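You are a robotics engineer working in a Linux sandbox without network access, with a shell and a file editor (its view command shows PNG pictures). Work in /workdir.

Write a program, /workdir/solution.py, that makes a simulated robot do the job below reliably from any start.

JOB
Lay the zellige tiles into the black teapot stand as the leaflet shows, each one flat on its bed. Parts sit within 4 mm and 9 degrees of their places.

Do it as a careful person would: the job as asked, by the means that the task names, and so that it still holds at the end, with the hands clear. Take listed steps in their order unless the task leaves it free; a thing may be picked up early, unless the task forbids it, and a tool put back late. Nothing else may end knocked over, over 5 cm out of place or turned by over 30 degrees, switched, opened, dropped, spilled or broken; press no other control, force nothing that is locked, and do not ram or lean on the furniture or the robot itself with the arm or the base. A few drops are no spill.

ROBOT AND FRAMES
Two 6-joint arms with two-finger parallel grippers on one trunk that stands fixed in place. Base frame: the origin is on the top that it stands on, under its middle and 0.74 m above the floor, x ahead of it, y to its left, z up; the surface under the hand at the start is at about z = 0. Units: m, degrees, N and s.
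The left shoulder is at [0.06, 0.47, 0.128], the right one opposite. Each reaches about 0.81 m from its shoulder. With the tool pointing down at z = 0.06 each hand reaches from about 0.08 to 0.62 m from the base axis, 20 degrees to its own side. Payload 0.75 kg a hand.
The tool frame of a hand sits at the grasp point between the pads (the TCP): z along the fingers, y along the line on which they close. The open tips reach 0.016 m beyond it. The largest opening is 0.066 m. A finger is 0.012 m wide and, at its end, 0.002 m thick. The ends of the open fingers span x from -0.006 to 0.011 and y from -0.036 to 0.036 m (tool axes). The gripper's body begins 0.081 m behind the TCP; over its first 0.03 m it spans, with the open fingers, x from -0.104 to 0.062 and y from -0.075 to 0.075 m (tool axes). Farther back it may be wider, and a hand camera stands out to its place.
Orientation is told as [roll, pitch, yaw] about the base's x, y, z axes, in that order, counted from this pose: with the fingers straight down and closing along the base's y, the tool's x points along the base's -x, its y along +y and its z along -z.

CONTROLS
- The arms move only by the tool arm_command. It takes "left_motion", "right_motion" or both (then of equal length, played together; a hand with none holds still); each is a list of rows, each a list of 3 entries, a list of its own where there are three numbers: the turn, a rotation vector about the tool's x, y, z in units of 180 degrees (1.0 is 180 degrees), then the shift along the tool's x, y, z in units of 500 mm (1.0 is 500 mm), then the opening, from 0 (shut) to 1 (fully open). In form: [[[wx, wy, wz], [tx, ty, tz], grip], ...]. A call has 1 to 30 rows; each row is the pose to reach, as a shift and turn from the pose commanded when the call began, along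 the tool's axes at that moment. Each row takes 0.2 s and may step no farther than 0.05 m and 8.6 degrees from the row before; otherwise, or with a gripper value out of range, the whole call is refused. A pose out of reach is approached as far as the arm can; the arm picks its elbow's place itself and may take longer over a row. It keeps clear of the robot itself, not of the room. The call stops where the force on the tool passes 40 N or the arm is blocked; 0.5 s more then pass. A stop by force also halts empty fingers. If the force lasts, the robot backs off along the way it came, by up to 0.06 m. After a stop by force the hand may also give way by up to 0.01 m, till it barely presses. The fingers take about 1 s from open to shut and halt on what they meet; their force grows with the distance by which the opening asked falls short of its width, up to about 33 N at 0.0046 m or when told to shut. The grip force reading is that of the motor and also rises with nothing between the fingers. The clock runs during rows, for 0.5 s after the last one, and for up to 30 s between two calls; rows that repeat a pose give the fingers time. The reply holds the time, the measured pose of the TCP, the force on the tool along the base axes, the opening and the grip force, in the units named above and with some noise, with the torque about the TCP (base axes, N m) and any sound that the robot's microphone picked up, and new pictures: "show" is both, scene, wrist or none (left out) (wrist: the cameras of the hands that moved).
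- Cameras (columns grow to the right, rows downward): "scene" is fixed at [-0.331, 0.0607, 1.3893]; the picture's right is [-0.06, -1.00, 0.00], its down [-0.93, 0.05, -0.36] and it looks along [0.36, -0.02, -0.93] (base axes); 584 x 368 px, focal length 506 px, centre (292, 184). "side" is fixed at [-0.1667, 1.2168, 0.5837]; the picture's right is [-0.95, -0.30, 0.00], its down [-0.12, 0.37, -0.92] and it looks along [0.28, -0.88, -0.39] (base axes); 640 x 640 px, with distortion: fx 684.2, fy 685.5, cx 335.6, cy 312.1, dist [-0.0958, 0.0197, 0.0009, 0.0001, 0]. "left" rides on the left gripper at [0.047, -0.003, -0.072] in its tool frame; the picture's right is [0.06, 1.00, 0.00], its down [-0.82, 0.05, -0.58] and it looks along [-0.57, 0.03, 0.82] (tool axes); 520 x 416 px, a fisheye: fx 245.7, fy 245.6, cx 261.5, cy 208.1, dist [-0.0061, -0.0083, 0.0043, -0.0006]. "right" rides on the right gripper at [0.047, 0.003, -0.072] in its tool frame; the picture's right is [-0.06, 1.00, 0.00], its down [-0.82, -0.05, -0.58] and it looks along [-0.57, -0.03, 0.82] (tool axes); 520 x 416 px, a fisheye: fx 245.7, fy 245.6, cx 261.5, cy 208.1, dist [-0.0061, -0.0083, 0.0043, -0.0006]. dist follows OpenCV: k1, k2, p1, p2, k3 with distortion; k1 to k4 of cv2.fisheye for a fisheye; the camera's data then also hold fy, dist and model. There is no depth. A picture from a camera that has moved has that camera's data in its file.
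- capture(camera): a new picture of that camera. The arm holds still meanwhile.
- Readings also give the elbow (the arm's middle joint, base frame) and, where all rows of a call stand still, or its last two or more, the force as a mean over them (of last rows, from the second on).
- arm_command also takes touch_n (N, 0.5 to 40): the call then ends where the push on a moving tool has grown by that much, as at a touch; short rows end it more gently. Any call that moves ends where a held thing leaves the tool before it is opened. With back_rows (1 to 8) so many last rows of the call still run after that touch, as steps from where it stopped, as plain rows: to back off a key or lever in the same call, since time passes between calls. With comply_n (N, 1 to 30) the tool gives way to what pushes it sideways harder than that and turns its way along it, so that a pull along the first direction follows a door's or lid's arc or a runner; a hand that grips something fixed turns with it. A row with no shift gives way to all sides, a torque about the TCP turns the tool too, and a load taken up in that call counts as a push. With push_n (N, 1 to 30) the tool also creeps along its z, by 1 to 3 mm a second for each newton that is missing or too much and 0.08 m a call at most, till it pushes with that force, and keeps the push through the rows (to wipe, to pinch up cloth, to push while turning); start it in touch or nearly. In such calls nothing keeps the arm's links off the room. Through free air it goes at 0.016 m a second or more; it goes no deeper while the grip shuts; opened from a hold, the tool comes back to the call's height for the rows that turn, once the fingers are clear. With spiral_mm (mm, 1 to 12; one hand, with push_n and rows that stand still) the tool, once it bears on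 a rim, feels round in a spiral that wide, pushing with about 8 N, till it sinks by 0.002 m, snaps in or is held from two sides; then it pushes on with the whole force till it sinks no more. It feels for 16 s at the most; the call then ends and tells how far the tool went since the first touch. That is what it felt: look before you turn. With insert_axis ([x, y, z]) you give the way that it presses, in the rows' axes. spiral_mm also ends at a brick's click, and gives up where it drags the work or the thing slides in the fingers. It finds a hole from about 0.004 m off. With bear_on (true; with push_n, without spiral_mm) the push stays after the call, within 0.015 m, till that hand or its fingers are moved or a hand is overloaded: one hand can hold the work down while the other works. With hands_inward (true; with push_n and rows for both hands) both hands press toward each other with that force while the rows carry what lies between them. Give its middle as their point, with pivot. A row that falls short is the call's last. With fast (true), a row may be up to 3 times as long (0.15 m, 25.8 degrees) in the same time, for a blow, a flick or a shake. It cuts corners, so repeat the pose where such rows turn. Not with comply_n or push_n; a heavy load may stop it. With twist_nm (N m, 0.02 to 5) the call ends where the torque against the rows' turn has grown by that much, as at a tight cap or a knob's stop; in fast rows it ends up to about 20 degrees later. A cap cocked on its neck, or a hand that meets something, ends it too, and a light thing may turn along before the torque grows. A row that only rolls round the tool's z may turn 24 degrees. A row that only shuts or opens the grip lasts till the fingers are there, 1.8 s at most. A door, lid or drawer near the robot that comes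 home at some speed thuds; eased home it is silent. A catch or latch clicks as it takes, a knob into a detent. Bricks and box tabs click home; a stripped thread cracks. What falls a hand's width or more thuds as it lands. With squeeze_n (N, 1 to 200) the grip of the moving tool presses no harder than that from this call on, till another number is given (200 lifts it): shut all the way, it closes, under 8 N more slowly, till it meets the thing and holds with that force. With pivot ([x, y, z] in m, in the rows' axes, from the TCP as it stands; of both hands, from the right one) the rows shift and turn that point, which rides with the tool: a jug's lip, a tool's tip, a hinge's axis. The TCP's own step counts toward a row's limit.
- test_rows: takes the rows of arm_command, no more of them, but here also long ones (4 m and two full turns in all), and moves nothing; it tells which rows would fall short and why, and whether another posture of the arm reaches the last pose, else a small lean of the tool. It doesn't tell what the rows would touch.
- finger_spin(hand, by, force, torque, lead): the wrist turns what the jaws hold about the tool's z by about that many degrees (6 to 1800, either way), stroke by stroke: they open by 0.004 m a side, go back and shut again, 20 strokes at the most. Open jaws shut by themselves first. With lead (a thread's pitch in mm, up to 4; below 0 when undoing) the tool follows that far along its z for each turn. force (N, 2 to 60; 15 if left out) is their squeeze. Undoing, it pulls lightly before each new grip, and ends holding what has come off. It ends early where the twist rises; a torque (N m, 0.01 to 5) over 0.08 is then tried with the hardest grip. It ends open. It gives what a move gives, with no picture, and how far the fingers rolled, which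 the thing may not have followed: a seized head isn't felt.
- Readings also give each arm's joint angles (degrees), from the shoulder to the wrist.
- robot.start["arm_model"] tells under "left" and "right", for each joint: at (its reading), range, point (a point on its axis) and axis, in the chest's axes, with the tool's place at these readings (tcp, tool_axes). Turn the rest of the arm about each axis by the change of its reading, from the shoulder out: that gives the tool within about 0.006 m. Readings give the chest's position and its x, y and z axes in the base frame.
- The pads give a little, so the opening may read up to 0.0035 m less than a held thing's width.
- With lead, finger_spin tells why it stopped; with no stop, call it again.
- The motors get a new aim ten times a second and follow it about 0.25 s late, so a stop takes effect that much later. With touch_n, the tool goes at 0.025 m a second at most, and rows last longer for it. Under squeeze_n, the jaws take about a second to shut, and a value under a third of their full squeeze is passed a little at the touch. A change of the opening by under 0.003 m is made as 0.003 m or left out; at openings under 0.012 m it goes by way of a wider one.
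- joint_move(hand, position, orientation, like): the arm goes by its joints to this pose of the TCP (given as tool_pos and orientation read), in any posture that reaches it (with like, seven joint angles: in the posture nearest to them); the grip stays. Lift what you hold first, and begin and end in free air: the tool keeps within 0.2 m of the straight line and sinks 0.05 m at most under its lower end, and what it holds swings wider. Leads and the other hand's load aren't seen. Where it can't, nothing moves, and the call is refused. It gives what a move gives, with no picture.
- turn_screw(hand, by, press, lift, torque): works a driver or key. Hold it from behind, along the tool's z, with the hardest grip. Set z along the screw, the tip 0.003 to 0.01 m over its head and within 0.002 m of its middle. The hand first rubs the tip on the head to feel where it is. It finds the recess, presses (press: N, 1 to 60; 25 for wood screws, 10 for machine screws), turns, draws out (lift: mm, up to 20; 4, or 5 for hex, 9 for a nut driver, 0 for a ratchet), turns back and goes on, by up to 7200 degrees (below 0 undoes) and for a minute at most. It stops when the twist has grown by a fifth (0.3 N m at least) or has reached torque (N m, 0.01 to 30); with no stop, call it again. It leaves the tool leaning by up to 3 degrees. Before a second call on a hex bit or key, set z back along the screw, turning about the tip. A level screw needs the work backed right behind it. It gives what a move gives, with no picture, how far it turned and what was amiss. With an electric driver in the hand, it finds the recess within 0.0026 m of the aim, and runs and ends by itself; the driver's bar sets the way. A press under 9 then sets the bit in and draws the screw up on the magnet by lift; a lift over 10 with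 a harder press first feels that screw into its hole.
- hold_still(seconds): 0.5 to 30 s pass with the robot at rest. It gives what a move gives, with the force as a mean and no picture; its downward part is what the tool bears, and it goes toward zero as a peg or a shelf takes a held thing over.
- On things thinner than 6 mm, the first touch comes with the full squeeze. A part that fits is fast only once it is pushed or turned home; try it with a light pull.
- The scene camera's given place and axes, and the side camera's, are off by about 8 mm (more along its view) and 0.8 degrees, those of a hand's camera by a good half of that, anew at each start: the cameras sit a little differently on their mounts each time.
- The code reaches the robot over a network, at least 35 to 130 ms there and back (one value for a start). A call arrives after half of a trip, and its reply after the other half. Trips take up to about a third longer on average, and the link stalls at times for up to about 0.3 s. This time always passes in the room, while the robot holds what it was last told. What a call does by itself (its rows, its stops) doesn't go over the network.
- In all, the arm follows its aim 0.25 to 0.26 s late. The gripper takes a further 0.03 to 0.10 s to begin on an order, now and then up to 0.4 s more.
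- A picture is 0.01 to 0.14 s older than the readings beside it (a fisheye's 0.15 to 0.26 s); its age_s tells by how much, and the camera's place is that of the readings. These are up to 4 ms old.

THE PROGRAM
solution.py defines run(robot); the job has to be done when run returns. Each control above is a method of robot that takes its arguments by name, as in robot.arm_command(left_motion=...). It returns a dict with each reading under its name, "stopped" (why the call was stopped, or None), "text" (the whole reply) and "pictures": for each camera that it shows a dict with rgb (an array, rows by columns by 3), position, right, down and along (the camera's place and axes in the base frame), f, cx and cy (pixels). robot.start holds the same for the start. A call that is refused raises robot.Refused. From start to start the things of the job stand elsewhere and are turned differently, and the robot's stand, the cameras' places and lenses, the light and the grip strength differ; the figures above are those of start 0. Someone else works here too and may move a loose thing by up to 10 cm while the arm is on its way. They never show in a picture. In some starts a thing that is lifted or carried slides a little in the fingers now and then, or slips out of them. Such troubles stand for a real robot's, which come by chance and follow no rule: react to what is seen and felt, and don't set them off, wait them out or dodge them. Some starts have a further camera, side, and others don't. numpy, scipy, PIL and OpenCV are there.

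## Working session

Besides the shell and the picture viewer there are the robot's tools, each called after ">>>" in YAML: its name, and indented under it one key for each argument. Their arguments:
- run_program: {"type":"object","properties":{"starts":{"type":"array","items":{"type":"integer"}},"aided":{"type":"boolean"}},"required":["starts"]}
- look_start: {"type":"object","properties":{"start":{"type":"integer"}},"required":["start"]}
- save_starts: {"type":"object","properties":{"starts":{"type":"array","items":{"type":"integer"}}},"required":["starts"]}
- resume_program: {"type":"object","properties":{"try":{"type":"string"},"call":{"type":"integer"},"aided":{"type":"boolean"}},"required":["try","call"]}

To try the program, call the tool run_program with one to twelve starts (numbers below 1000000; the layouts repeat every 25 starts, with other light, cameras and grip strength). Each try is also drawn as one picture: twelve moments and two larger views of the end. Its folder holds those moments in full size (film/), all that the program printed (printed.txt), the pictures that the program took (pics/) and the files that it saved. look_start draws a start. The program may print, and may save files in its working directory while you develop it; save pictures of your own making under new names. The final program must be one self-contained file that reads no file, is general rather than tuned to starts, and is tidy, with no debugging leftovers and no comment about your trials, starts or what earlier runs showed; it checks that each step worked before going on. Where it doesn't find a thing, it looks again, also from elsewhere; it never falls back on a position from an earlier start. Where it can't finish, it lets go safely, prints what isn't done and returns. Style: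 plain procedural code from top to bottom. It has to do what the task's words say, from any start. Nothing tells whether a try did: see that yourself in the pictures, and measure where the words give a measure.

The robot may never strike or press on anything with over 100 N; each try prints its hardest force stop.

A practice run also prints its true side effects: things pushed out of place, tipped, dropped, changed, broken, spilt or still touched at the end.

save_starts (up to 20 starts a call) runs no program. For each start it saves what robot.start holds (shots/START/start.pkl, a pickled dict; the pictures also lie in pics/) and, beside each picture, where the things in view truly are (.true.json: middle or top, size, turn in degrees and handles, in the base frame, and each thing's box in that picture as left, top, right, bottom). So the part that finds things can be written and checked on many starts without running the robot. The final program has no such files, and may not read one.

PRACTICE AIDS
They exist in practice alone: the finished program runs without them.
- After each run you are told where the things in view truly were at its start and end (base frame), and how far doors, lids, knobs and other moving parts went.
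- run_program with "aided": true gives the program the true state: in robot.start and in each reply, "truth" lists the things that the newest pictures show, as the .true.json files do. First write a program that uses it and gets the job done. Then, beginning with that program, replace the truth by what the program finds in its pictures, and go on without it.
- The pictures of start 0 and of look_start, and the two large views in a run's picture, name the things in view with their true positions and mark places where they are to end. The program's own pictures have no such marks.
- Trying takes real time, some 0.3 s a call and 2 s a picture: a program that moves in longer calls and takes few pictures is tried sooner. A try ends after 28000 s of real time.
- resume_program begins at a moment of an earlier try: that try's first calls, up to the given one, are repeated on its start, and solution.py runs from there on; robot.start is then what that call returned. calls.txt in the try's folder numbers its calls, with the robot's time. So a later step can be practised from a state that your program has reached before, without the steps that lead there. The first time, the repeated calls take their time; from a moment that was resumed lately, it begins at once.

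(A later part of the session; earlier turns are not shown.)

View /workdir/dev/v.png

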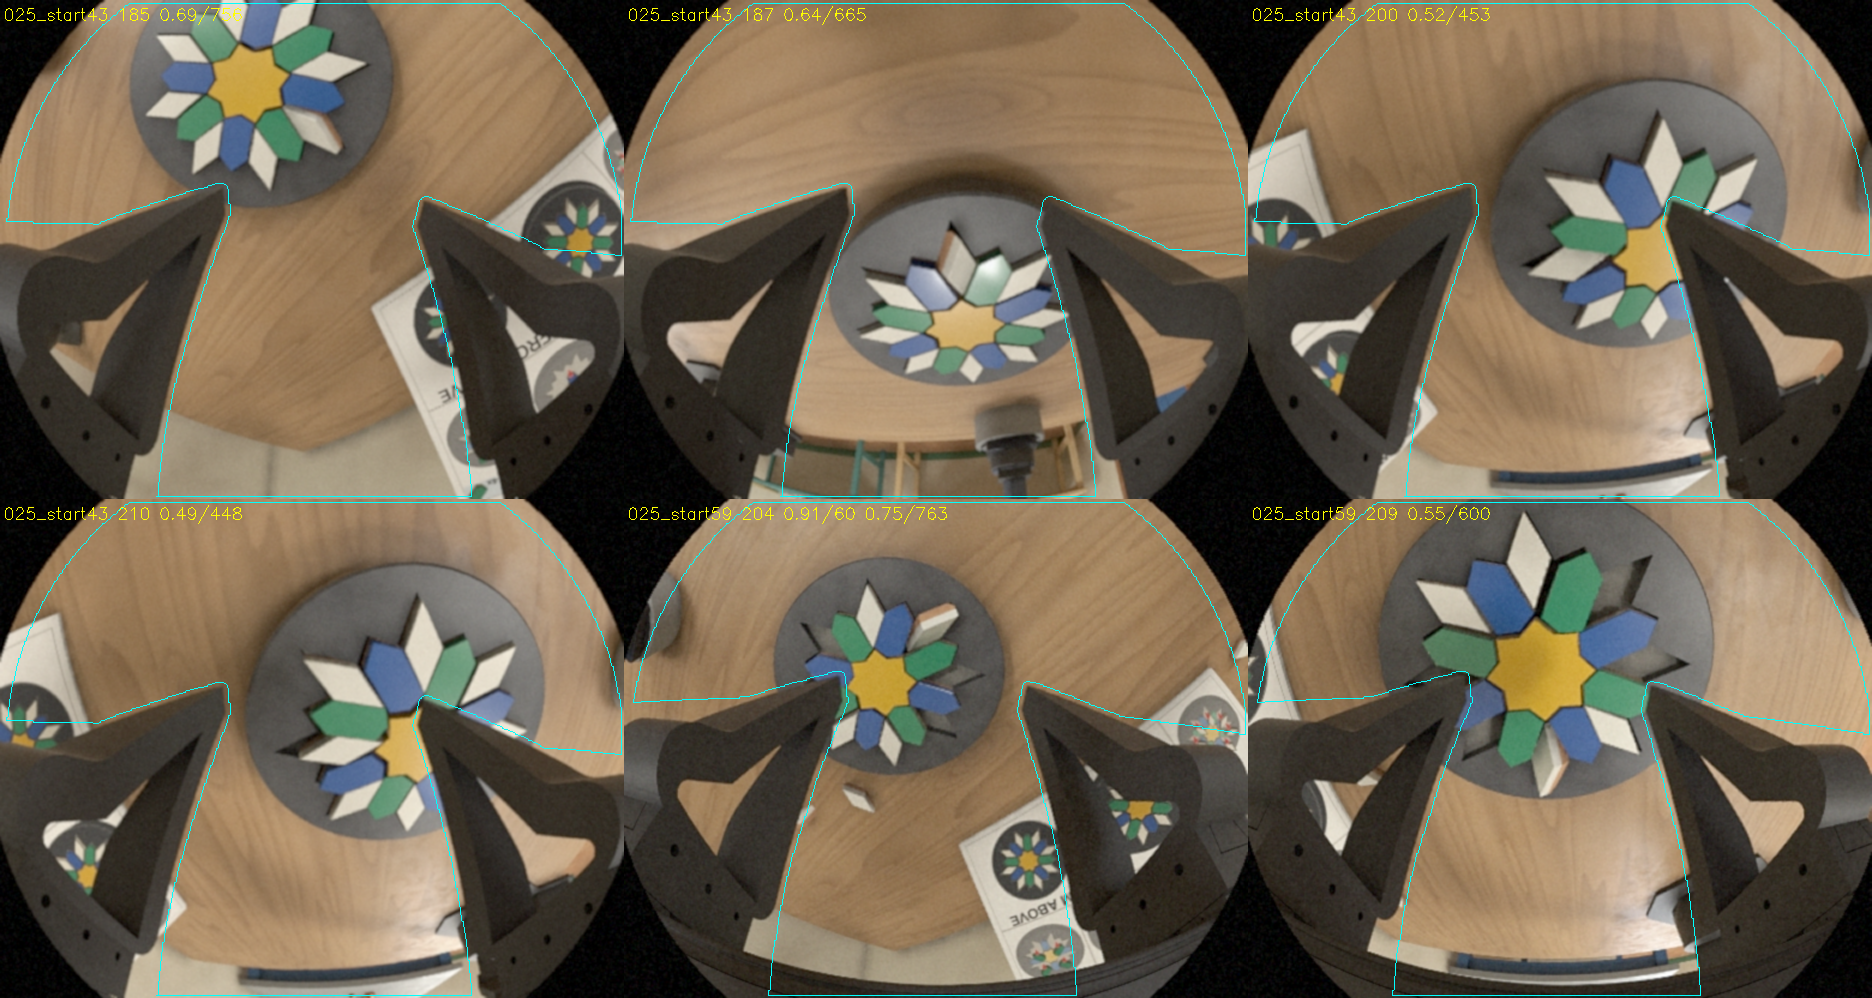

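```bash
cd /workdir; grep -A14 "FETCH.* w 16 " runs/025_start{38,59,56}/log.txt | grep -E "FETCH|stopover|PRINT" | cut -c10-150; echo; for s in 30 38; do grep -B7 "stand is not where" runs/025_start$s/log.txt | grep -E "pic|stand|held" | cut -c1-120; done; echo; grep -B7 "no clear way" runs/025_start{33,38}/log.txt | cut -c18-170;  grep -B9 "did not close on the star" runs/025_start38/log.txt | cut -c1-150
```

```text
start38/log.txt:FETCH right cost 32.4 w 16 open 25 tool 18 slant 90 at [-5.4  3.1 -8. ]
start38/log.txt- stopover (array([ 322.2, -267. ,   18. ]), 50, 40)
start59/log.txt:FETCH right cost 17.0 w 16 open 31 tool 14 slant 90 at [-1.2 -1.6 -8. ]
start59/log.txt- stopover (array([ 318.8, -149.1,   14.5]), 50, 40)
start59/log.txt:FETCH right cost 16.6 w 16 open 31 tool 8 slant 90 at [ 0.7  1.9 -8. ]
start59/log.txt- stopover (array([ 318.6, -149.4,   14.5]), 50, 40)
start59/log.txt:FETCH left cost 34.0 w 16 open 31 tool 15 slant 90 at [17.1 -1.8 -8. ]
start59/log.txt-PRINT call 1016 the fingers did not close on the white tile
start56/log.txt:FETCH left cost 26.6 w 16 open 31 tool 18 slant 90 at [-6.2 -2.  -8. ]
start56/log.txt- stopover (array([254.7,  63.4,  14.4]), 50, 40)

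  pic 153 call 696 t=1056 left tips [243.   85.8  36.9] open 21.2
   held d [-0.1  0.1 -0.   0.1  0.2 -0.1] 0.66 n6 tile [242.1  83.3  46. ]
   stand d [-0.2  0.3  0.1  0.1 -0.1  0. ] 0.4 270
  pic 154 call 699 t=1060 left tips [244.2  90.6  37.9] open 21.2
   held d [-0.  -0.  -0.   0.   0.   0.1] 0.64 n6 tile [243.3  88.2  47.1]
PRINT call 699 the stand is not where it was
  pic 195 call 945 t=1492 right tips [348.6 -65.7  54.9] open 18.4
   held d [ 0.6  0.1 -1.5 -0.  -0.   0.2] 0.92 n6 tile [348.5 -65.5  63. ]
   stand d [-0.1 -0.1  0.7  0.5  0.2 -0.2] 0.45 207
  pic 196 call 948 t=1496 right tips [347.  -64.8  36. ] open 18.4
   held d [0.  0.1 0.  0.1 0.1 0.3] 0.97 n6 tile [346.9 -64.7  44.1]
PRINT call 948 the stand is not where it was
  pic 222 call 1069 t=1678 right tips [ 318.6 -180.    22.7] open 34.6
  pic 223 call 1075 t=1687 right tips [385.2 -32.   53.5] open 18.4
   held d [ 0.1 -0.  -0.   0.  -0.1 -0.2] 0.96 n6 tile [384.7 -32.   60.9]
PRINT call 1075 the stand is not where it was

log.txt- SEATED 1 True green 68 [ 0.7  0.1  0.4  0.   0.1 -0.1] 0.73 61 p(0.2,0.2,1d,z25,t0)
log.txt-PLAN green right cost 6.0 [ 198.6 -564.2   15.6] yaw -113 w 22 pitch 0 lean 0 direct True room 1
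log.txt-  NOTE call 376 right hand would fall short row 15 (row 15: the arm would meet the robot's body; short by 0.005 m and 2.0 degrees; no clear postu
log.txt-  NOTE call 377 right hand would fall short row 18 (row 18: the arm would meet the robot's body; short by 0.006 m and 2.0 degrees; no clear postu
log.txt-  NOTE call 378 right hand would fall short row 19 (row 19: the arm would meet the robot's body; short by 0.005 m and 2.0 degrees; no clear postu
log.txt-  NOTE call 379 right hand would fall short row 23 (row 23: the arm would meet the robot's body; short by 0.004 m and 0.0 degrees; no clear postu
log.txt-  NOTE call 380 right hand would fall short row 27 (row 27: the arm would meet the robot's body; short by 0.004 m and 0.0 degrees; no clear postu
log.txt:PRINT call 380 the right arm has no clear way

log.txt- SEATED 1 True white 0 [-1.2  2.3 -0.6  0.   0.3  1.4] 0.88 78 d(-0.6,1.1,0d,z25,t0)
log.txt-PLAN white right cost 12.7 [  72.6 -343.9   16.1] yaw 153 w 20 pitch 10 lean 0 direct True room -4
log.txt-  NOTE call 1251 right hand would fall short row 26 (row 26: the arm would meet the robot's body; short by 0.015 m and 5.0 degrees; no clear post
log.txt-  NOTE call 1252 right hand would fall short row 30 (row 30: the arm would meet the robot's body; short by 0.016 m and 1.0 degrees; no clear post
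log.txt-  NOTE call 1253 right hand would fall short row 30 (row 30: the arm would meet the robot's body; short by 0.016 m and 1.0 degrees; no clear post
log.txt-  NOTE call 1254 right hand would fall short row 28, 29 (row 28: the arm would meet the robot's body; short by 0.004 m and 1.0 degrees; no clear 
log.txt-  NOTE call 1255 right hand would fall short row 24, 25 (row 24: the arm would meet the robot's body; short by 0.006 m and 3.0 degrees; no clear 
log.txt:PRINT call 1255 the right arm has no clear way
  pic 18 call 64 t=116 left tips [279.4 309.5 279.5] open 65.9
  pic 19 call 67 t=121 left tips [278.8 519.6 281.1] open 65.9
survey {'star': 1, 'blue': 4, 'green': 4, 'white': 8}
PLAN star left cost 0.4 [137.5 102.5  15.9] yaw 23 w 50 pitch 0 lean 0 direct True room 58
  pic 20 call 70 t=128 left tips [136.6 101.   49.8] open 65.9
    settle z 23.0 True 1 [ 0.4  0.4  0.1 -0.  -0.   0.2] F [-0.3, -0.1, 2.1]
  pic 21 call 73 t=131 left tips [136.6 101.2  22.7] open 65.9
    settle z 18.9 True 0 [ 0.3  0.5 -3.8 -0.1 -0.  -0. ] F [-0.7, -0.7, 2.1]
    settle z 4.9 True 2 [-0.8  1.5 -0.3  0.2 -0.1 -0. ] F [-0.8, 3.0, 0.1]
PRINT call 76 the fingers did not close on the star tile
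```

```bash
cd /workdir/dev; ls; wc -l p[0-9]_*.py; cat mk.sh mki.sh; cat p0_head.py p1_shapes.py
```

```text
a11.py
a11b.py
a11c.py
a12.py
an1.py
an2.py
an3.py
an4.py
an5.py
an6.py
an7.py
ba1.pkl
ba1.py
ba1g.pkl
ba2.py
cal1.pkl
cal1.py
cal2.pkl
cal2.py
dl.py
drops.pkl
drops.py
e1.py
e10.py
e2.py
e3.py
e4.py
e5.py
e6.py
e7.py
e8.py
e9.py
ev.py
ev.sh
exp_base.py
fing.pkl
fing.py
fing2.py
fit1.py
fit2.py
guard_x.pkl
hook.py
hook2.py
inject.py
kin.py
lf1.py
lf2.py
lib.py
m.py
m_scene0.png
m_scene1.png
mk.sh
mki.sh
mont.py
p0_head.py
p1_shapes.py
p2_vision.py
p3_arms.py
p4_moves.py
p5_setup.py
p6_tiles.py
p7_plan.py
p8_check.py
p8_stray.py
p8_work.py
p8_xfetch.py
p9_run.py
rect.py
slides.py
t.py
t1.py
t10.py
t11.py
t12.py
t13.pkl
t13.py
t14.py
t15.py
t16.py
t17.py
t18.py
t19.py
t2.py
t20.py
t21.py
t22.pkl
t22.py
t3.py
t4.py
t5.py
t6.py
t7.py
t8.py
t8b.py
t8c.py
t9.py
v.png
v2.png
vw.py
z1.py
   78 p0_head.py
   53 p1_shapes.py
  297 p2_vision.py
  199 p3_arms.py
  100 p4_moves.py
   79 p5_setup.py
   97 p6_tiles.py
  113 p7_plan.py
   66 p8_check.py
  121 p8_stray.py
  144 p8_work.py
  128 p8_xfetch.py
  103 p9_run.py
 1578 total
cd /workdir/dev; cat p[0-9]_*.py $1 > ../solution.py
cd /workdir/dev; sed "s/__MODE__/$1/" inject.py | cat hook.py - > hook2.py; sh mk.sh hook2.py
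"""Lays the zellige tiles into the teapot stand in the leaflet's order: star, blue, green, white."""
import contextlib
import itertools
from types import SimpleNamespace

import cv2
import numpy as np
from scipy.ndimage import distance_transform_edt, map_coordinates
from scipy.optimize import least_squares
from scipy.spatial.transform import Rotation

DEG = np.pi / 180
MM = 0.001
EIGHTH = 45 * DEG


# ---------------------------------------------------------------- poses

def frame(position=(0, 0, 0), turn=(0, 0, 0)):
    T = np.eye(4)
    T[:3, :3] = Rotation.from_rotvec(turn).as_matrix()
    T[:3, 3] = position
    return T


def flat(x, y, z, yaw):
    return frame((x, y, z), (0, 0, yaw))


def inv(T):
    return np.linalg.inv(T)


def apply(T, points):
    return np.asarray(points, float) @ T[:3, :3].T + T[:3, 3]


def turn_of(T):
    return Rotation.from_matrix(T[:3, :3]).as_rotvec()


def twist_of(T):
    return np.r_[T[:3, 3], turn_of(T)]


def yaw_of(T):
    return np.arctan2(T[1, 0], T[0, 0])


def tilt_of(T):
    return np.arccos(np.clip(T[2, 2], -1, 1))


def wrap(angle, period=2 * np.pi):
    return (angle + period / 2) % period - period / 2


def polar(radius, angle):
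    return np.stack([radius * np.cos(angle), radius * np.sin(angle)], -1)


def at_height(points, z):
    points = np.asarray(points, float)
    return np.concatenate([points, np.full(points.shape[:-1] + (1,), z)], -1)


def shifted(T, x=0.0, y=0.0, z=0.0):
    return frame((x, y, z)) @ T


def level(T, z):
    return flat(*T[:2, 3], z, yaw_of(T))


def gap(A, B):
    """Horizontal distance between two poses."""
    return np.hypot(*(A[:2, 3] - B[:2, 3]))


# ---------------------------------------------------------------- the stand, the tiles and the fingers

STAND_RADIUS, RING_Z, RIM_Z, BED_Z = 104 * MM, 24.2 * MM, 26 * MM, 17.7 * MM
THICK, GLAZE = 16 * MM, 6 * MM
TOP_Z = BED_Z + THICK
LEAFLET_WIDTH, LEAFLET_HEIGHT, LEAFLET_LEAN = 0.42, 0.297, 30 * DEG


def star_outline(tip):
    return polar(np.tile([tip, tip * 0.76537], 8), np.arange(16) * EIGHTH / 2)


def petal_outline(length, width):
    a, b = length / 2, width / 2
    return np.array([(a, 0), (a - b, b), (0.41421 * b - a, b), (-a, 0), (0.41421 * b - a, -b), (a - b, -b)])


def diamond_outline(length):
    return np.array([(1, 0), (0, 0.41421), (-1, 0), (0, -0.41421)]) * length / 2


RECESS = polar(np.tile([88.5, 61.05, 71.65, 61.05], 8) * MM, np.arange(32) * EIGHTH / 4)
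OUTLINE = {"star": star_outline(29.85 * MM), "blue": petal_outline(44.45 * MM, 21.9 * MM),
           "green": petal_outline(44.45 * MM, 21.9 * MM), "white": diamond_outline(51.8 * MM)}
SYMMETRY = {"star": EIGHTH, "blue": 2 * np.pi, "green": 2 * np.pi, "white": np.pi}
# Mixes of red, green, blue and glare in which a thing stands out from whatever may lie beside it.
CONTRAST = {"star": (0.3, 0.7, -1.0, 1.5), "blue": (-0.7, -0.3, 1.0, 0.8), "green": (-0.8, 1.0, -0.2, 0.8),
            "white": (0.0, 0.4, 0.6, 0.0), "bed": (0.35, 0.35, 0.3, 0.0), "rim": (-0.8, -0.2, 0.0, 0.0)}



def outline_at(kind, pose):
    return apply(pose, at_height(OUTLINE[kind], 0))[:, :2]


def corners_of(kind):
    return np.concatenate([at_height(OUTLINE[kind], z) for z in (0, -THICK)])


# Corners of the finger on the tool's +y side, with y counted from half the opening.
FINGERTIPS = np.array([3.35, 0, 15.9]) * MM
TIP_FRONT, TIP_REAR = np.array([8.2, 0, 15.9]) * MM, np.array([-1.5, 0, 15.9]) * MM
TIP_OUTER, BACK_OUTER = np.array([8.2, 2.06, 15.9]) * MM, np.array([14.35, 14.93, -14.4]) * MM
ROOT_REAR, KNUCKLE = np.array([-23.35, 6.03, -44.4]) * MM, np.array([24.0, 0.0, -36.0]) * MM


def finger_points(opening):
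    """Points along the edges of both fingers, in the tool's frame."""
    mirror = np.array([-1, 1, 1]), np.array([2 * FINGERTIPS[0], 0, 0])
    edges = [(TIP_FRONT, KNUCKLE), (TIP_REAR, ROOT_REAR), (TIP_OUTER, BACK_OUTER), (TIP_OUTER * mirror[0] + mirror[1], BACK_OUTER * mirror[0] + mirror[1])]
    points = np.concatenate([a + np.linspace(0, 1, 8)[:, None] ** 2 * (b - a) for a, b in edges] + [[FINGERTIPS]]) + (0, opening / 2, 0)
    return np.concatenate([points, points * (1, -1, 1)])
```

```bash
cd /workdir/dev; cat p2_vision.py
```

```text
# ---------------------------------------------------------------- cameras and outline fitting

def given_pose(picture):
    u, _, v = np.linalg.svd(np.array([picture["right"], picture["down"], picture["along"]], float).T)
    T = frame(picture["position"])
    T[:3, :3] = u @ v
    return T


def make_view(picture, pose):
    """A picture with its lens, the best known pose of its camera, and the pixels that show the table."""
    rgb = cv2.GaussianBlur(np.asarray(picture["rgb"], np.float32), (0, 0), 0.6)
    view = SimpleNamespace(rgb=rgb, pose=pose, fisheye=picture.get("model") == "fisheye", dist=picture.get("dist"),
                           focal=np.array([picture["f"], picture.get("fy", picture["f"])]),
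                           centre=np.array([picture["cx"], picture["cy"]]), clear=np.zeros(rgb.shape[:2], np.uint8))
    view.channels = [*np.moveaxis(rgb, -1, 0), np.maximum(rgb.min(-1) - 175, 0)]
    view.clear[2:-2, 2:-2] = 1
    if view.fisheye:
        rows, cols = np.indices(view.clear.shape)
        view.clear[np.hypot(cols - view.centre[0], rows - view.centre[1]) > 1.05 * view.focal[0]] = 0
    return view


def project(view, points):
    c = (np.asarray(points, float) - view.pose[:3, 3]) @ view.pose[:3, :3]
    r = np.hypot(c[..., 0], c[..., 1]) + 1e-12
    if view.fisheye:
        angle = np.arctan2(r, c[..., 2])
        scale = angle * np.polyval(np.r_[view.dist[::-1], 1], angle ** 2) / r
    else:
        scale = 1 / np.maximum(c[..., 2], 1e-6)
    return view.centre + view.focal * c[..., :2] * scale[..., None]


def is_clear(view, pixels):
    at = np.clip(np.round(pixels), 0, np.array(view.clear.shape[::-1]) - 1).astype(int)
    return view.clear[at[..., 1], at[..., 0]] > 0


def cover(view, corners, margin):
    """Marks the pixels that a polygon in space takes up as not clear."""
    border = np.concatenate([np.linspace(a, b, 12) for a, b in zip(corners, np.roll(corners, -1, 0))])
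    pixels = np.round(project(view, border)).astype(np.int32)
    cv2.fillPoly(view.clear, [pixels], 0)
    cv2.polylines(view.clear, [pixels], True, 0, 2 * margin + 1)


def cover_fingers(view, tool, opening):
    far = np.array([0, 0.2, 0])
    for corners in ([TIP_FRONT, TIP_OUTER, 1.6 * BACK_OUTER - 0.6 * TIP_OUTER, ROOT_REAR, TIP_REAR],
                    [KNUCKLE, KNUCKLE + far, ROOT_REAR + far, ROOT_REAR],
                    [ROOT_REAR, ROOT_REAR + far, (-0.1, 0.2, -0.1), (-0.03, 0.003, -0.1)]):
        for side in (1, -1):
            cover(view, apply(tool, (np.array(corners) + (0, opening / 2, 0)) * (1, side, 1)), 2)


def covered_by_tile(view, kind, pose):
    """A copy of the view without the pixels of a tile."""
    view = SimpleNamespace(**{**vars(view), "clear": view.clear.copy()})
    top, bottom = (apply(pose, at_height(OUTLINE[kind], z)) for z in (0, -THICK))
    cover(view, top, 3)
    for i in range(len(top)):
        cover(view, np.array([top[i - 1], top[i], bottom[i], bottom[i - 1]]), 3)
    return view


def along_outline(outline, step, margin):
    """Points on the sides of a counter-clockwise outline, with the outward normals."""
    points, normals = [], []
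    for a, b in zip(outline, np.roll(outline, -1, 0)):
        length = np.linalg.norm(b - a)
        way = (b - a) / length
        s = np.linspace(margin, length - margin, max(2, round((length - 2 * margin) / step) + 1))
        points.append(a + s[:, None] * way)
        normals.append(np.tile([way[1], -way[0], 0.0], (len(s), 1)))
    return np.concatenate(points), np.concatenate(normals)


def edge_set(points, normals, mix, weight=1.0):
    """One row for each edge point: place, direction of the edge, way out of the thing, weight, colour mix."""
    return np.c_[points, np.cross((0, 0, 1), normals), normals, np.tile([weight, *mix], (len(points), 1))]


def moved_edges(T, edges):
    return np.c_[apply(T, edges[:, :3]), edges[:, 3:6] @ T[:3, :3].T, edges[:, 6:9] @ T[:3, :3].T, edges[:, 9:]]


def find_edges(view, edges, reach):
    """Seeks each edge across its line in the picture; gives the pixel, the normal there and a weight."""
    pixels = project(view, edges[:, :3])
    way = project(view, edges[:, :3] + 1e-4 * edges[:, 3:6]) - pixels
    way /= np.linalg.norm(way, axis=1, keepdims=True)
    normal = np.c_[way[:, 1], -way[:, 0]]
    normal *= np.sign(np.sum((project(view, edges[:, :3] + 1e-4 * edges[:, 6:9]) - pixels) * normal, 1))[:, None]
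    steps = np.arange(-np.ceil(2 * reach) - 3, np.ceil(2 * reach) + 4) / 2
    spots = pixels[:, None, None] + normal[:, None, None] * steps[:, None] + way[:, None, None] * np.array([-1, 0, 1])[:, None, None]
    profile = sum(share[:, None] * map_coordinates(channel, (spots[..., 1], spots[..., 0]), order=1).mean(1)
                  for share, channel in zip(edges[:, 10:].T, view.channels))
    fall, steps = profile[:, :-4] - profile[:, 4:], steps[2:-2]
    best = 1 + np.argmax(fall[:, 1:-1] * (1 - 0.4 * (steps[1:-1] / reach) ** 2), 1)
    rows = np.arange(len(best))
    for _ in range(2):
        best = np.clip(best + np.argmax([fall[rows, best + k] for k in (-1, 0, 1)], 0) - 1, 1, len(steps) - 2)
    a, b, c = (fall[rows, best + k] for k in (-1, 0, 1))
    offset = steps[best] + 0.25 * np.clip((a - c) / np.minimum(a - 2 * b + c, -1e-9), -1, 1)
    found = pixels + normal * offset[:, None]
    usable = is_clear(view, pixels)
    strength = np.clip((b - 4) / 10, 0, 1) * (b >= a) * (b >= c) * is_clear(view, found)
    return found, normal, strength * usable, usable


def edge_misses(view, pose, points, found, normal):
    """By how many pixels the points miss their edges, and how that changes with the pose."""
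    pixels = project(view, apply(pose, points))
    slope = np.stack([np.sum((project(view, apply(pose, points + 1e-5 * e)) - pixels) * normal, 1) / 1e-5 for e in np.eye(3)], 1)
    return np.c_[np.sum((found - pixels) * normal, 1), slope, np.cross(points, slope)]


def fit_pose(views, edges_at, pose, spread, reaches, prior=None):
    """Moves a rigid thing until its edges lie on those in the pictures.

    edges_at(pose, eye) gives the edges to be seen from a point, both in the thing's frame; spread is how far the pose may
    be off the prior along and about its own axes. Also tells which share of the edge points in view match, and how many.
    """
    prior, pull = pose if prior is None else prior, 1 / np.square(spread)
    for reach in reaches:
        matches, weights, strengths, in_view = [], [], [], 0
        for view in views:
            edges = edges_at(pose, apply(inv(pose), view.pose[:3, 3]))
            if len(edges) >= 6:
                found, normal, strength, usable = find_edges(view, moved_edges(pose, edges), reach)
                matches.append((view, edges[:, :3], found, normal))
                weights, strengths, in_view = np.r_[weights, edges[:, 9] * strength], np.r_[strengths, strength], in_view + usable.sum()
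        if not in_view:
            return SimpleNamespace(pose=pose, share=0, count=0)
        for scale in np.geomspace(max(reach / 2, 0.5), max(reach / 6, 0.3), 4):
            table = np.concatenate([edge_misses(view, pose, *match) for view, *match in matches])
            miss, J = table[:, 0], table[:, 1:]
            weight = weights / (1 + (miss / scale) ** 2) ** 2 / (2 * scale) ** 2
            step = np.linalg.solve(J.T @ (J * weight[:, None]) + np.diag(pull), J.T @ (weight * miss) + pull * twist_of(inv(pose) @ prior))
            pose = pose @ frame(step[:3], step[3:])
    count = np.sum((strengths > 0.2) / (1 + (miss / 0.75) ** 4))
    return SimpleNamespace(pose=pose, share=count / in_view, count=count)


def best_fit(fits):
    return max(fits, key=lambda fit: fit.count)


def band_width(points, normals, eye, height):
    """How many pixels wide an upright face looks in a hand's camera; below zero where it is turned away."""
    return 246 * height * np.sum((eye - points) * normals, 1) / np.sum((eye - points) ** 2, 1)


def tile_edges(kind, eye):
    """The border of a tile's glaze as seen from the eye. A tile's frame sits in the middle of its top."""
    points, normals = along_outline(OUTLINE[kind], 1.2 * MM, 1.5 * MM)
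    top, seam = at_height(points, 0), at_height(points, -GLAZE)
    band = band_width(top, normals, eye, GLAZE)
    return np.concatenate([edge_set(top[band < 0.3], normals[band < 0.3], CONTRAST[kind]),
                           edge_set(seam[band > 2], normals[band > 2], CONTRAST[kind], 0.5)])


def height_map(laid):
    """Heights over the stand, in its frame, at 0.5 mm a cell."""
    heights = np.zeros((480, 480), np.float32)
    shapes = [(polar(STAND_RADIUS, np.arange(90) * 4 * DEG), RIM_Z), (RECESS, BED_Z)]
    shapes += [(outline_at(kind, pose), pose[2, 3]) for kind, pose in laid]
    for outline, z in shapes:
        cv2.fillPoly(heights, [np.round((outline * 2000 + 240) * 8).astype(np.int32)], float(z), shift=3)
    return heights


def height_at(heights, points):
    cell = np.clip(np.round(points[..., :2] * 2000 + 240), 0, 479).astype(int)
    return heights[cell[..., 1], cell[..., 0]]


def in_sight(heights, points, eye):
    rise = np.arange(1.5, 19, 0.75)[:, None] * MM
    path = points + (eye - points) * (rise / (eye[2] - points[:, 2]))[..., None]
    return np.all(height_at(heights, path) < path[..., 2], 0)


def ring_edges(eye):
    ring = at_height(polar(1.0, np.arange(240) * 1.5 * DEG), 0)
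    ring = ring[ring @ eye < STAND_RADIUS]
    return edge_set(ring * STAND_RADIUS + (0, 0, RING_Z), ring, CONTRAST["rim"])


def stand_edges(laid, heights, eye):
    """The edges of the stand and of the tiles in it as seen from the eye, in the stand's frame."""
    outer = ring_edges(eye)
    points, normals = along_outline(RECESS, 1.5 * MM, 2 * MM)
    top, foot = at_height(points, RIM_Z), at_height(points, BED_Z)
    wall = band_width(top, -normals, eye, RIM_Z - BED_Z)
    beside = np.where(wall[:, None] > 0, foot, top) - 2 * MM * normals
    behind = beside + (beside - eye) * ((beside[:, 2] - BED_Z) / (eye[2] - beside[:, 2]))[:, None]
    bare = (height_at(heights, behind - 3 * MM * normals) < BED_Z + MM) & in_sight(heights, behind, eye)
    lit = (wall > 2.5) & in_sight(heights, top - 0.5 * MM * normals - (0, 0, 2 * MM), eye)
    sets = [outer[in_sight(heights, outer[:, :3] + (0, 0, RIM_Z - RING_Z), eye)],
            edge_set(top[bare & (wall < 0)], normals[bare & (wall < 0)], CONTRAST["bed"]),
            edge_set(foot[bare & (wall > 0)], normals[bare & (wall > 0)], CONTRAST["bed"], 0.3),
            edge_set(top[lit], -normals[lit], CONTRAST["bed"])]
    for kind, pose in laid:
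        edges = moved_edges(pose, tile_edges(kind, apply(inv(pose), eye)))
        edges[:, 9] *= 0.3
        sets.append(edges[in_sight(heights, edges[:, :3] + 0.7 * MM * edges[:, 6:9], eye)])
    return np.concatenate(sets)


def finger_edges(opening):
    sets = []
    for a, b, span, count, out in ((TIP_OUTER, BACK_OUTER, (0.03, 0.75), 24, (1, 0.3, 0.5)),
                                   (TIP_FRONT, TIP_REAR, (0.15, 0.85), 8, (0, -1, 0)),
                                   (TIP_REAR, ROOT_REAR, (0.03, 0.9), 30, (0, -1, 0))):
        points = a + np.linspace(*span, count)[:, None] * (b - a) + (0, opening / 2, 0)
        for side in (1, -1):
            rest = np.r_[(b - a) / np.linalg.norm(b - a) * (1, side, 1), np.multiply(out, (1, side, 1)), 1, CONTRAST["rim"]]
            sets.append(np.c_[points * (1, side, 1), np.tile(rest, (count, 1))])
    return np.concatenate(sets)


def find_mount(picture, nominal, opening):
    """Where the hand's camera truly sits, from the outline of the open fingers, and how well that matched."""
    view = make_view(picture, np.eye(4))
    edges = finger_edges(opening)
    shifts = np.array(list(itertools.product(np.arange(-15, 16), np.arange(-10, 11), np.arange(-14, 15, 2)))) * MM
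    view.pose = nominal
    red = cv2.GaussianBlur(np.log(view.rgb[..., 0] + 8), (0, 0), 1.2)
    inner, outer = (project(view, (edges[::2, :3] + d * edges[::2, 6:9])[None] + shifts[:, None]) for d in (-0.7 * MM, 0.7 * MM))
    inner, outer = (map_coordinates(red, (p[..., 1], p[..., 0]), order=1) for p in (inner, outer))
    start = frame(shifts[np.argmax(np.clip(outer - inner, -0.8, 0.8).mean(1))])
    tool = fit_pose([view], lambda *_: edges, start, [5 * MM] * 3 + [0.35 * DEG] * 3, (4, 3, 2, 1.5), np.eye(4))
    return inv(tool.pose) @ nominal, tool.share


def top_view(view, centre, half, cell, z):
    """The picture as a map of a level plane: colours, which cells are seen, and the cells' places."""
    x, y = (c + np.arange(-h, h + cell / 2, cell) for c, h in zip(centre, half))
    places = np.stack(np.meshgrid(x, y), -1)
    pixels = project(view, at_height(places, z)).astype(np.float32)
    return cv2.remap(view.rgb, pixels[..., 0], pixels[..., 1], cv2.INTER_LINEAR), is_clear(view, pixels), places


def seek_stand(view, centre, half):
    """The stand's rough place within a window, as a grey ring with wood round it, and how well that matched."""
    cell = 2 * MM
    rgb, seen, places = top_view(view, centre, np.add(half, 0.13), cell, RIM_Z)
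    warmth = (rgb[..., 0] - rgb[..., 2]) / (rgb[..., 0] + rgb[..., 2] + 10)
    is_wood = np.clip((warmth / np.percentile(warmth[seen], 75) - 0.68) * 5, -1, 1) * seen
    radius = np.linalg.norm(np.stack(np.meshgrid(*[np.arange(-62, 63) * cell] * 2), -1), axis=-1)
    ring = 1.0 * ((radius > STAND_RADIUS) & (radius < 0.124)) - ((radius < STAND_RADIUS) & (radius > 0.08))
    score = cv2.filter2D(is_wood.astype(np.float32), -1, ring / np.abs(ring).sum(), borderType=cv2.BORDER_CONSTANT)
    at = np.unravel_index(np.argmax(score), score.shape)
    return frame((*places[at], 0)), score[at]


def fit_stand(view, laid, pose, spread, reaches):
    heights = height_map(laid)
    return fit_pose([view], lambda _, eye: stand_edges(laid, heights, eye), pose, spread, reaches)


def lock_on_stand(view, rough, laid):
    """The stand's pose from a rough place, at whichever turn matches best."""
    spread = [15 * MM] * 3 + [4 * DEG] * 3
    ring = fit_pose([view], lambda _, eye: ring_edges(eye), rough, spread, (20, 14, 9, 6)).pose
    fit = best_fit(fit_stand(view, laid, ring @ flat(0, 0, 0, yaw), spread, (9, 6, 4, 2.5, 1.5)) for yaw in np.arange(-4, 5) * 5 * DEG)
    turns = np.arange(8 if len(laid) > 1 else 1) * EIGHTH
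    return best_fit(fit_stand(view, laid, fit.pose @ flat(0, 0, 0, turn), spread, (9, 6, 4, 2.5, 1.5)) for turn in turns)


def leaflet_points(across, up):
    """Points on the leaflet, which leans back, counted from the middle of its lower edge."""
    across, up = np.broadcast_arrays(across, up)
    return np.stack([up * np.sin(LEAFLET_LEAN), across, up * np.cos(LEAFLET_LEAN)], -1)


def seek_leaflet(view):
    """The leaflet's pose, as the one with white paper inside its border and wood outside."""
    warmth = (view.rgb[..., 0] - view.rgb[..., 2]) / (view.rgb[..., 0] + view.rgb[..., 2] + 10)
    table, seen, _ = top_view(view, (0.3, 0), (0.25, 0.45), 5 * MM, 0)
    wood = np.median(table[seen], 0)
    is_paper = np.clip(3 - 5 * warmth * (wood[0] + wood[2] + 10) / (wood[0] - wood[2]), 0, 1) * (view.rgb[..., 2] > 1.1 * wood[2])
    half, across, up = LEAFLET_WIDTH / 2, np.linspace(-0.48, 0.48, 30) * LEAFLET_WIDTH, np.linspace(0.03, 0.9, 15) * LEAFLET_HEIGHT
    inner, outer = (np.concatenate([leaflet_points(across, d), leaflet_points(half - d, up), leaflet_points(d - half, up)])
                    for d in (6 * MM, -10 * MM))
    best = (-np.inf, None)
    shifts = at_height(list(itertools.product(np.arange(0.42, 0.66, 0.005), np.arange(-0.3, 0.3, 0.005))), 0)
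    for yaw in np.arange(-24, 25, 2) * DEG:
        pixels = (project(view, apply(flat(0, 0, 0, yaw), points) + shifts[:, None]) for points in (inner, outer))
        inside, outside = (map_coordinates(is_paper, (p[..., 1], p[..., 0]), order=0, cval=np.nan) for p in pixels)
        score = np.nansum(inside - outside, 1)
        if score.max() > best[0]:
            best = (score.max(), flat(*shifts[np.argmax(score)], yaw))
    return best[1]
```

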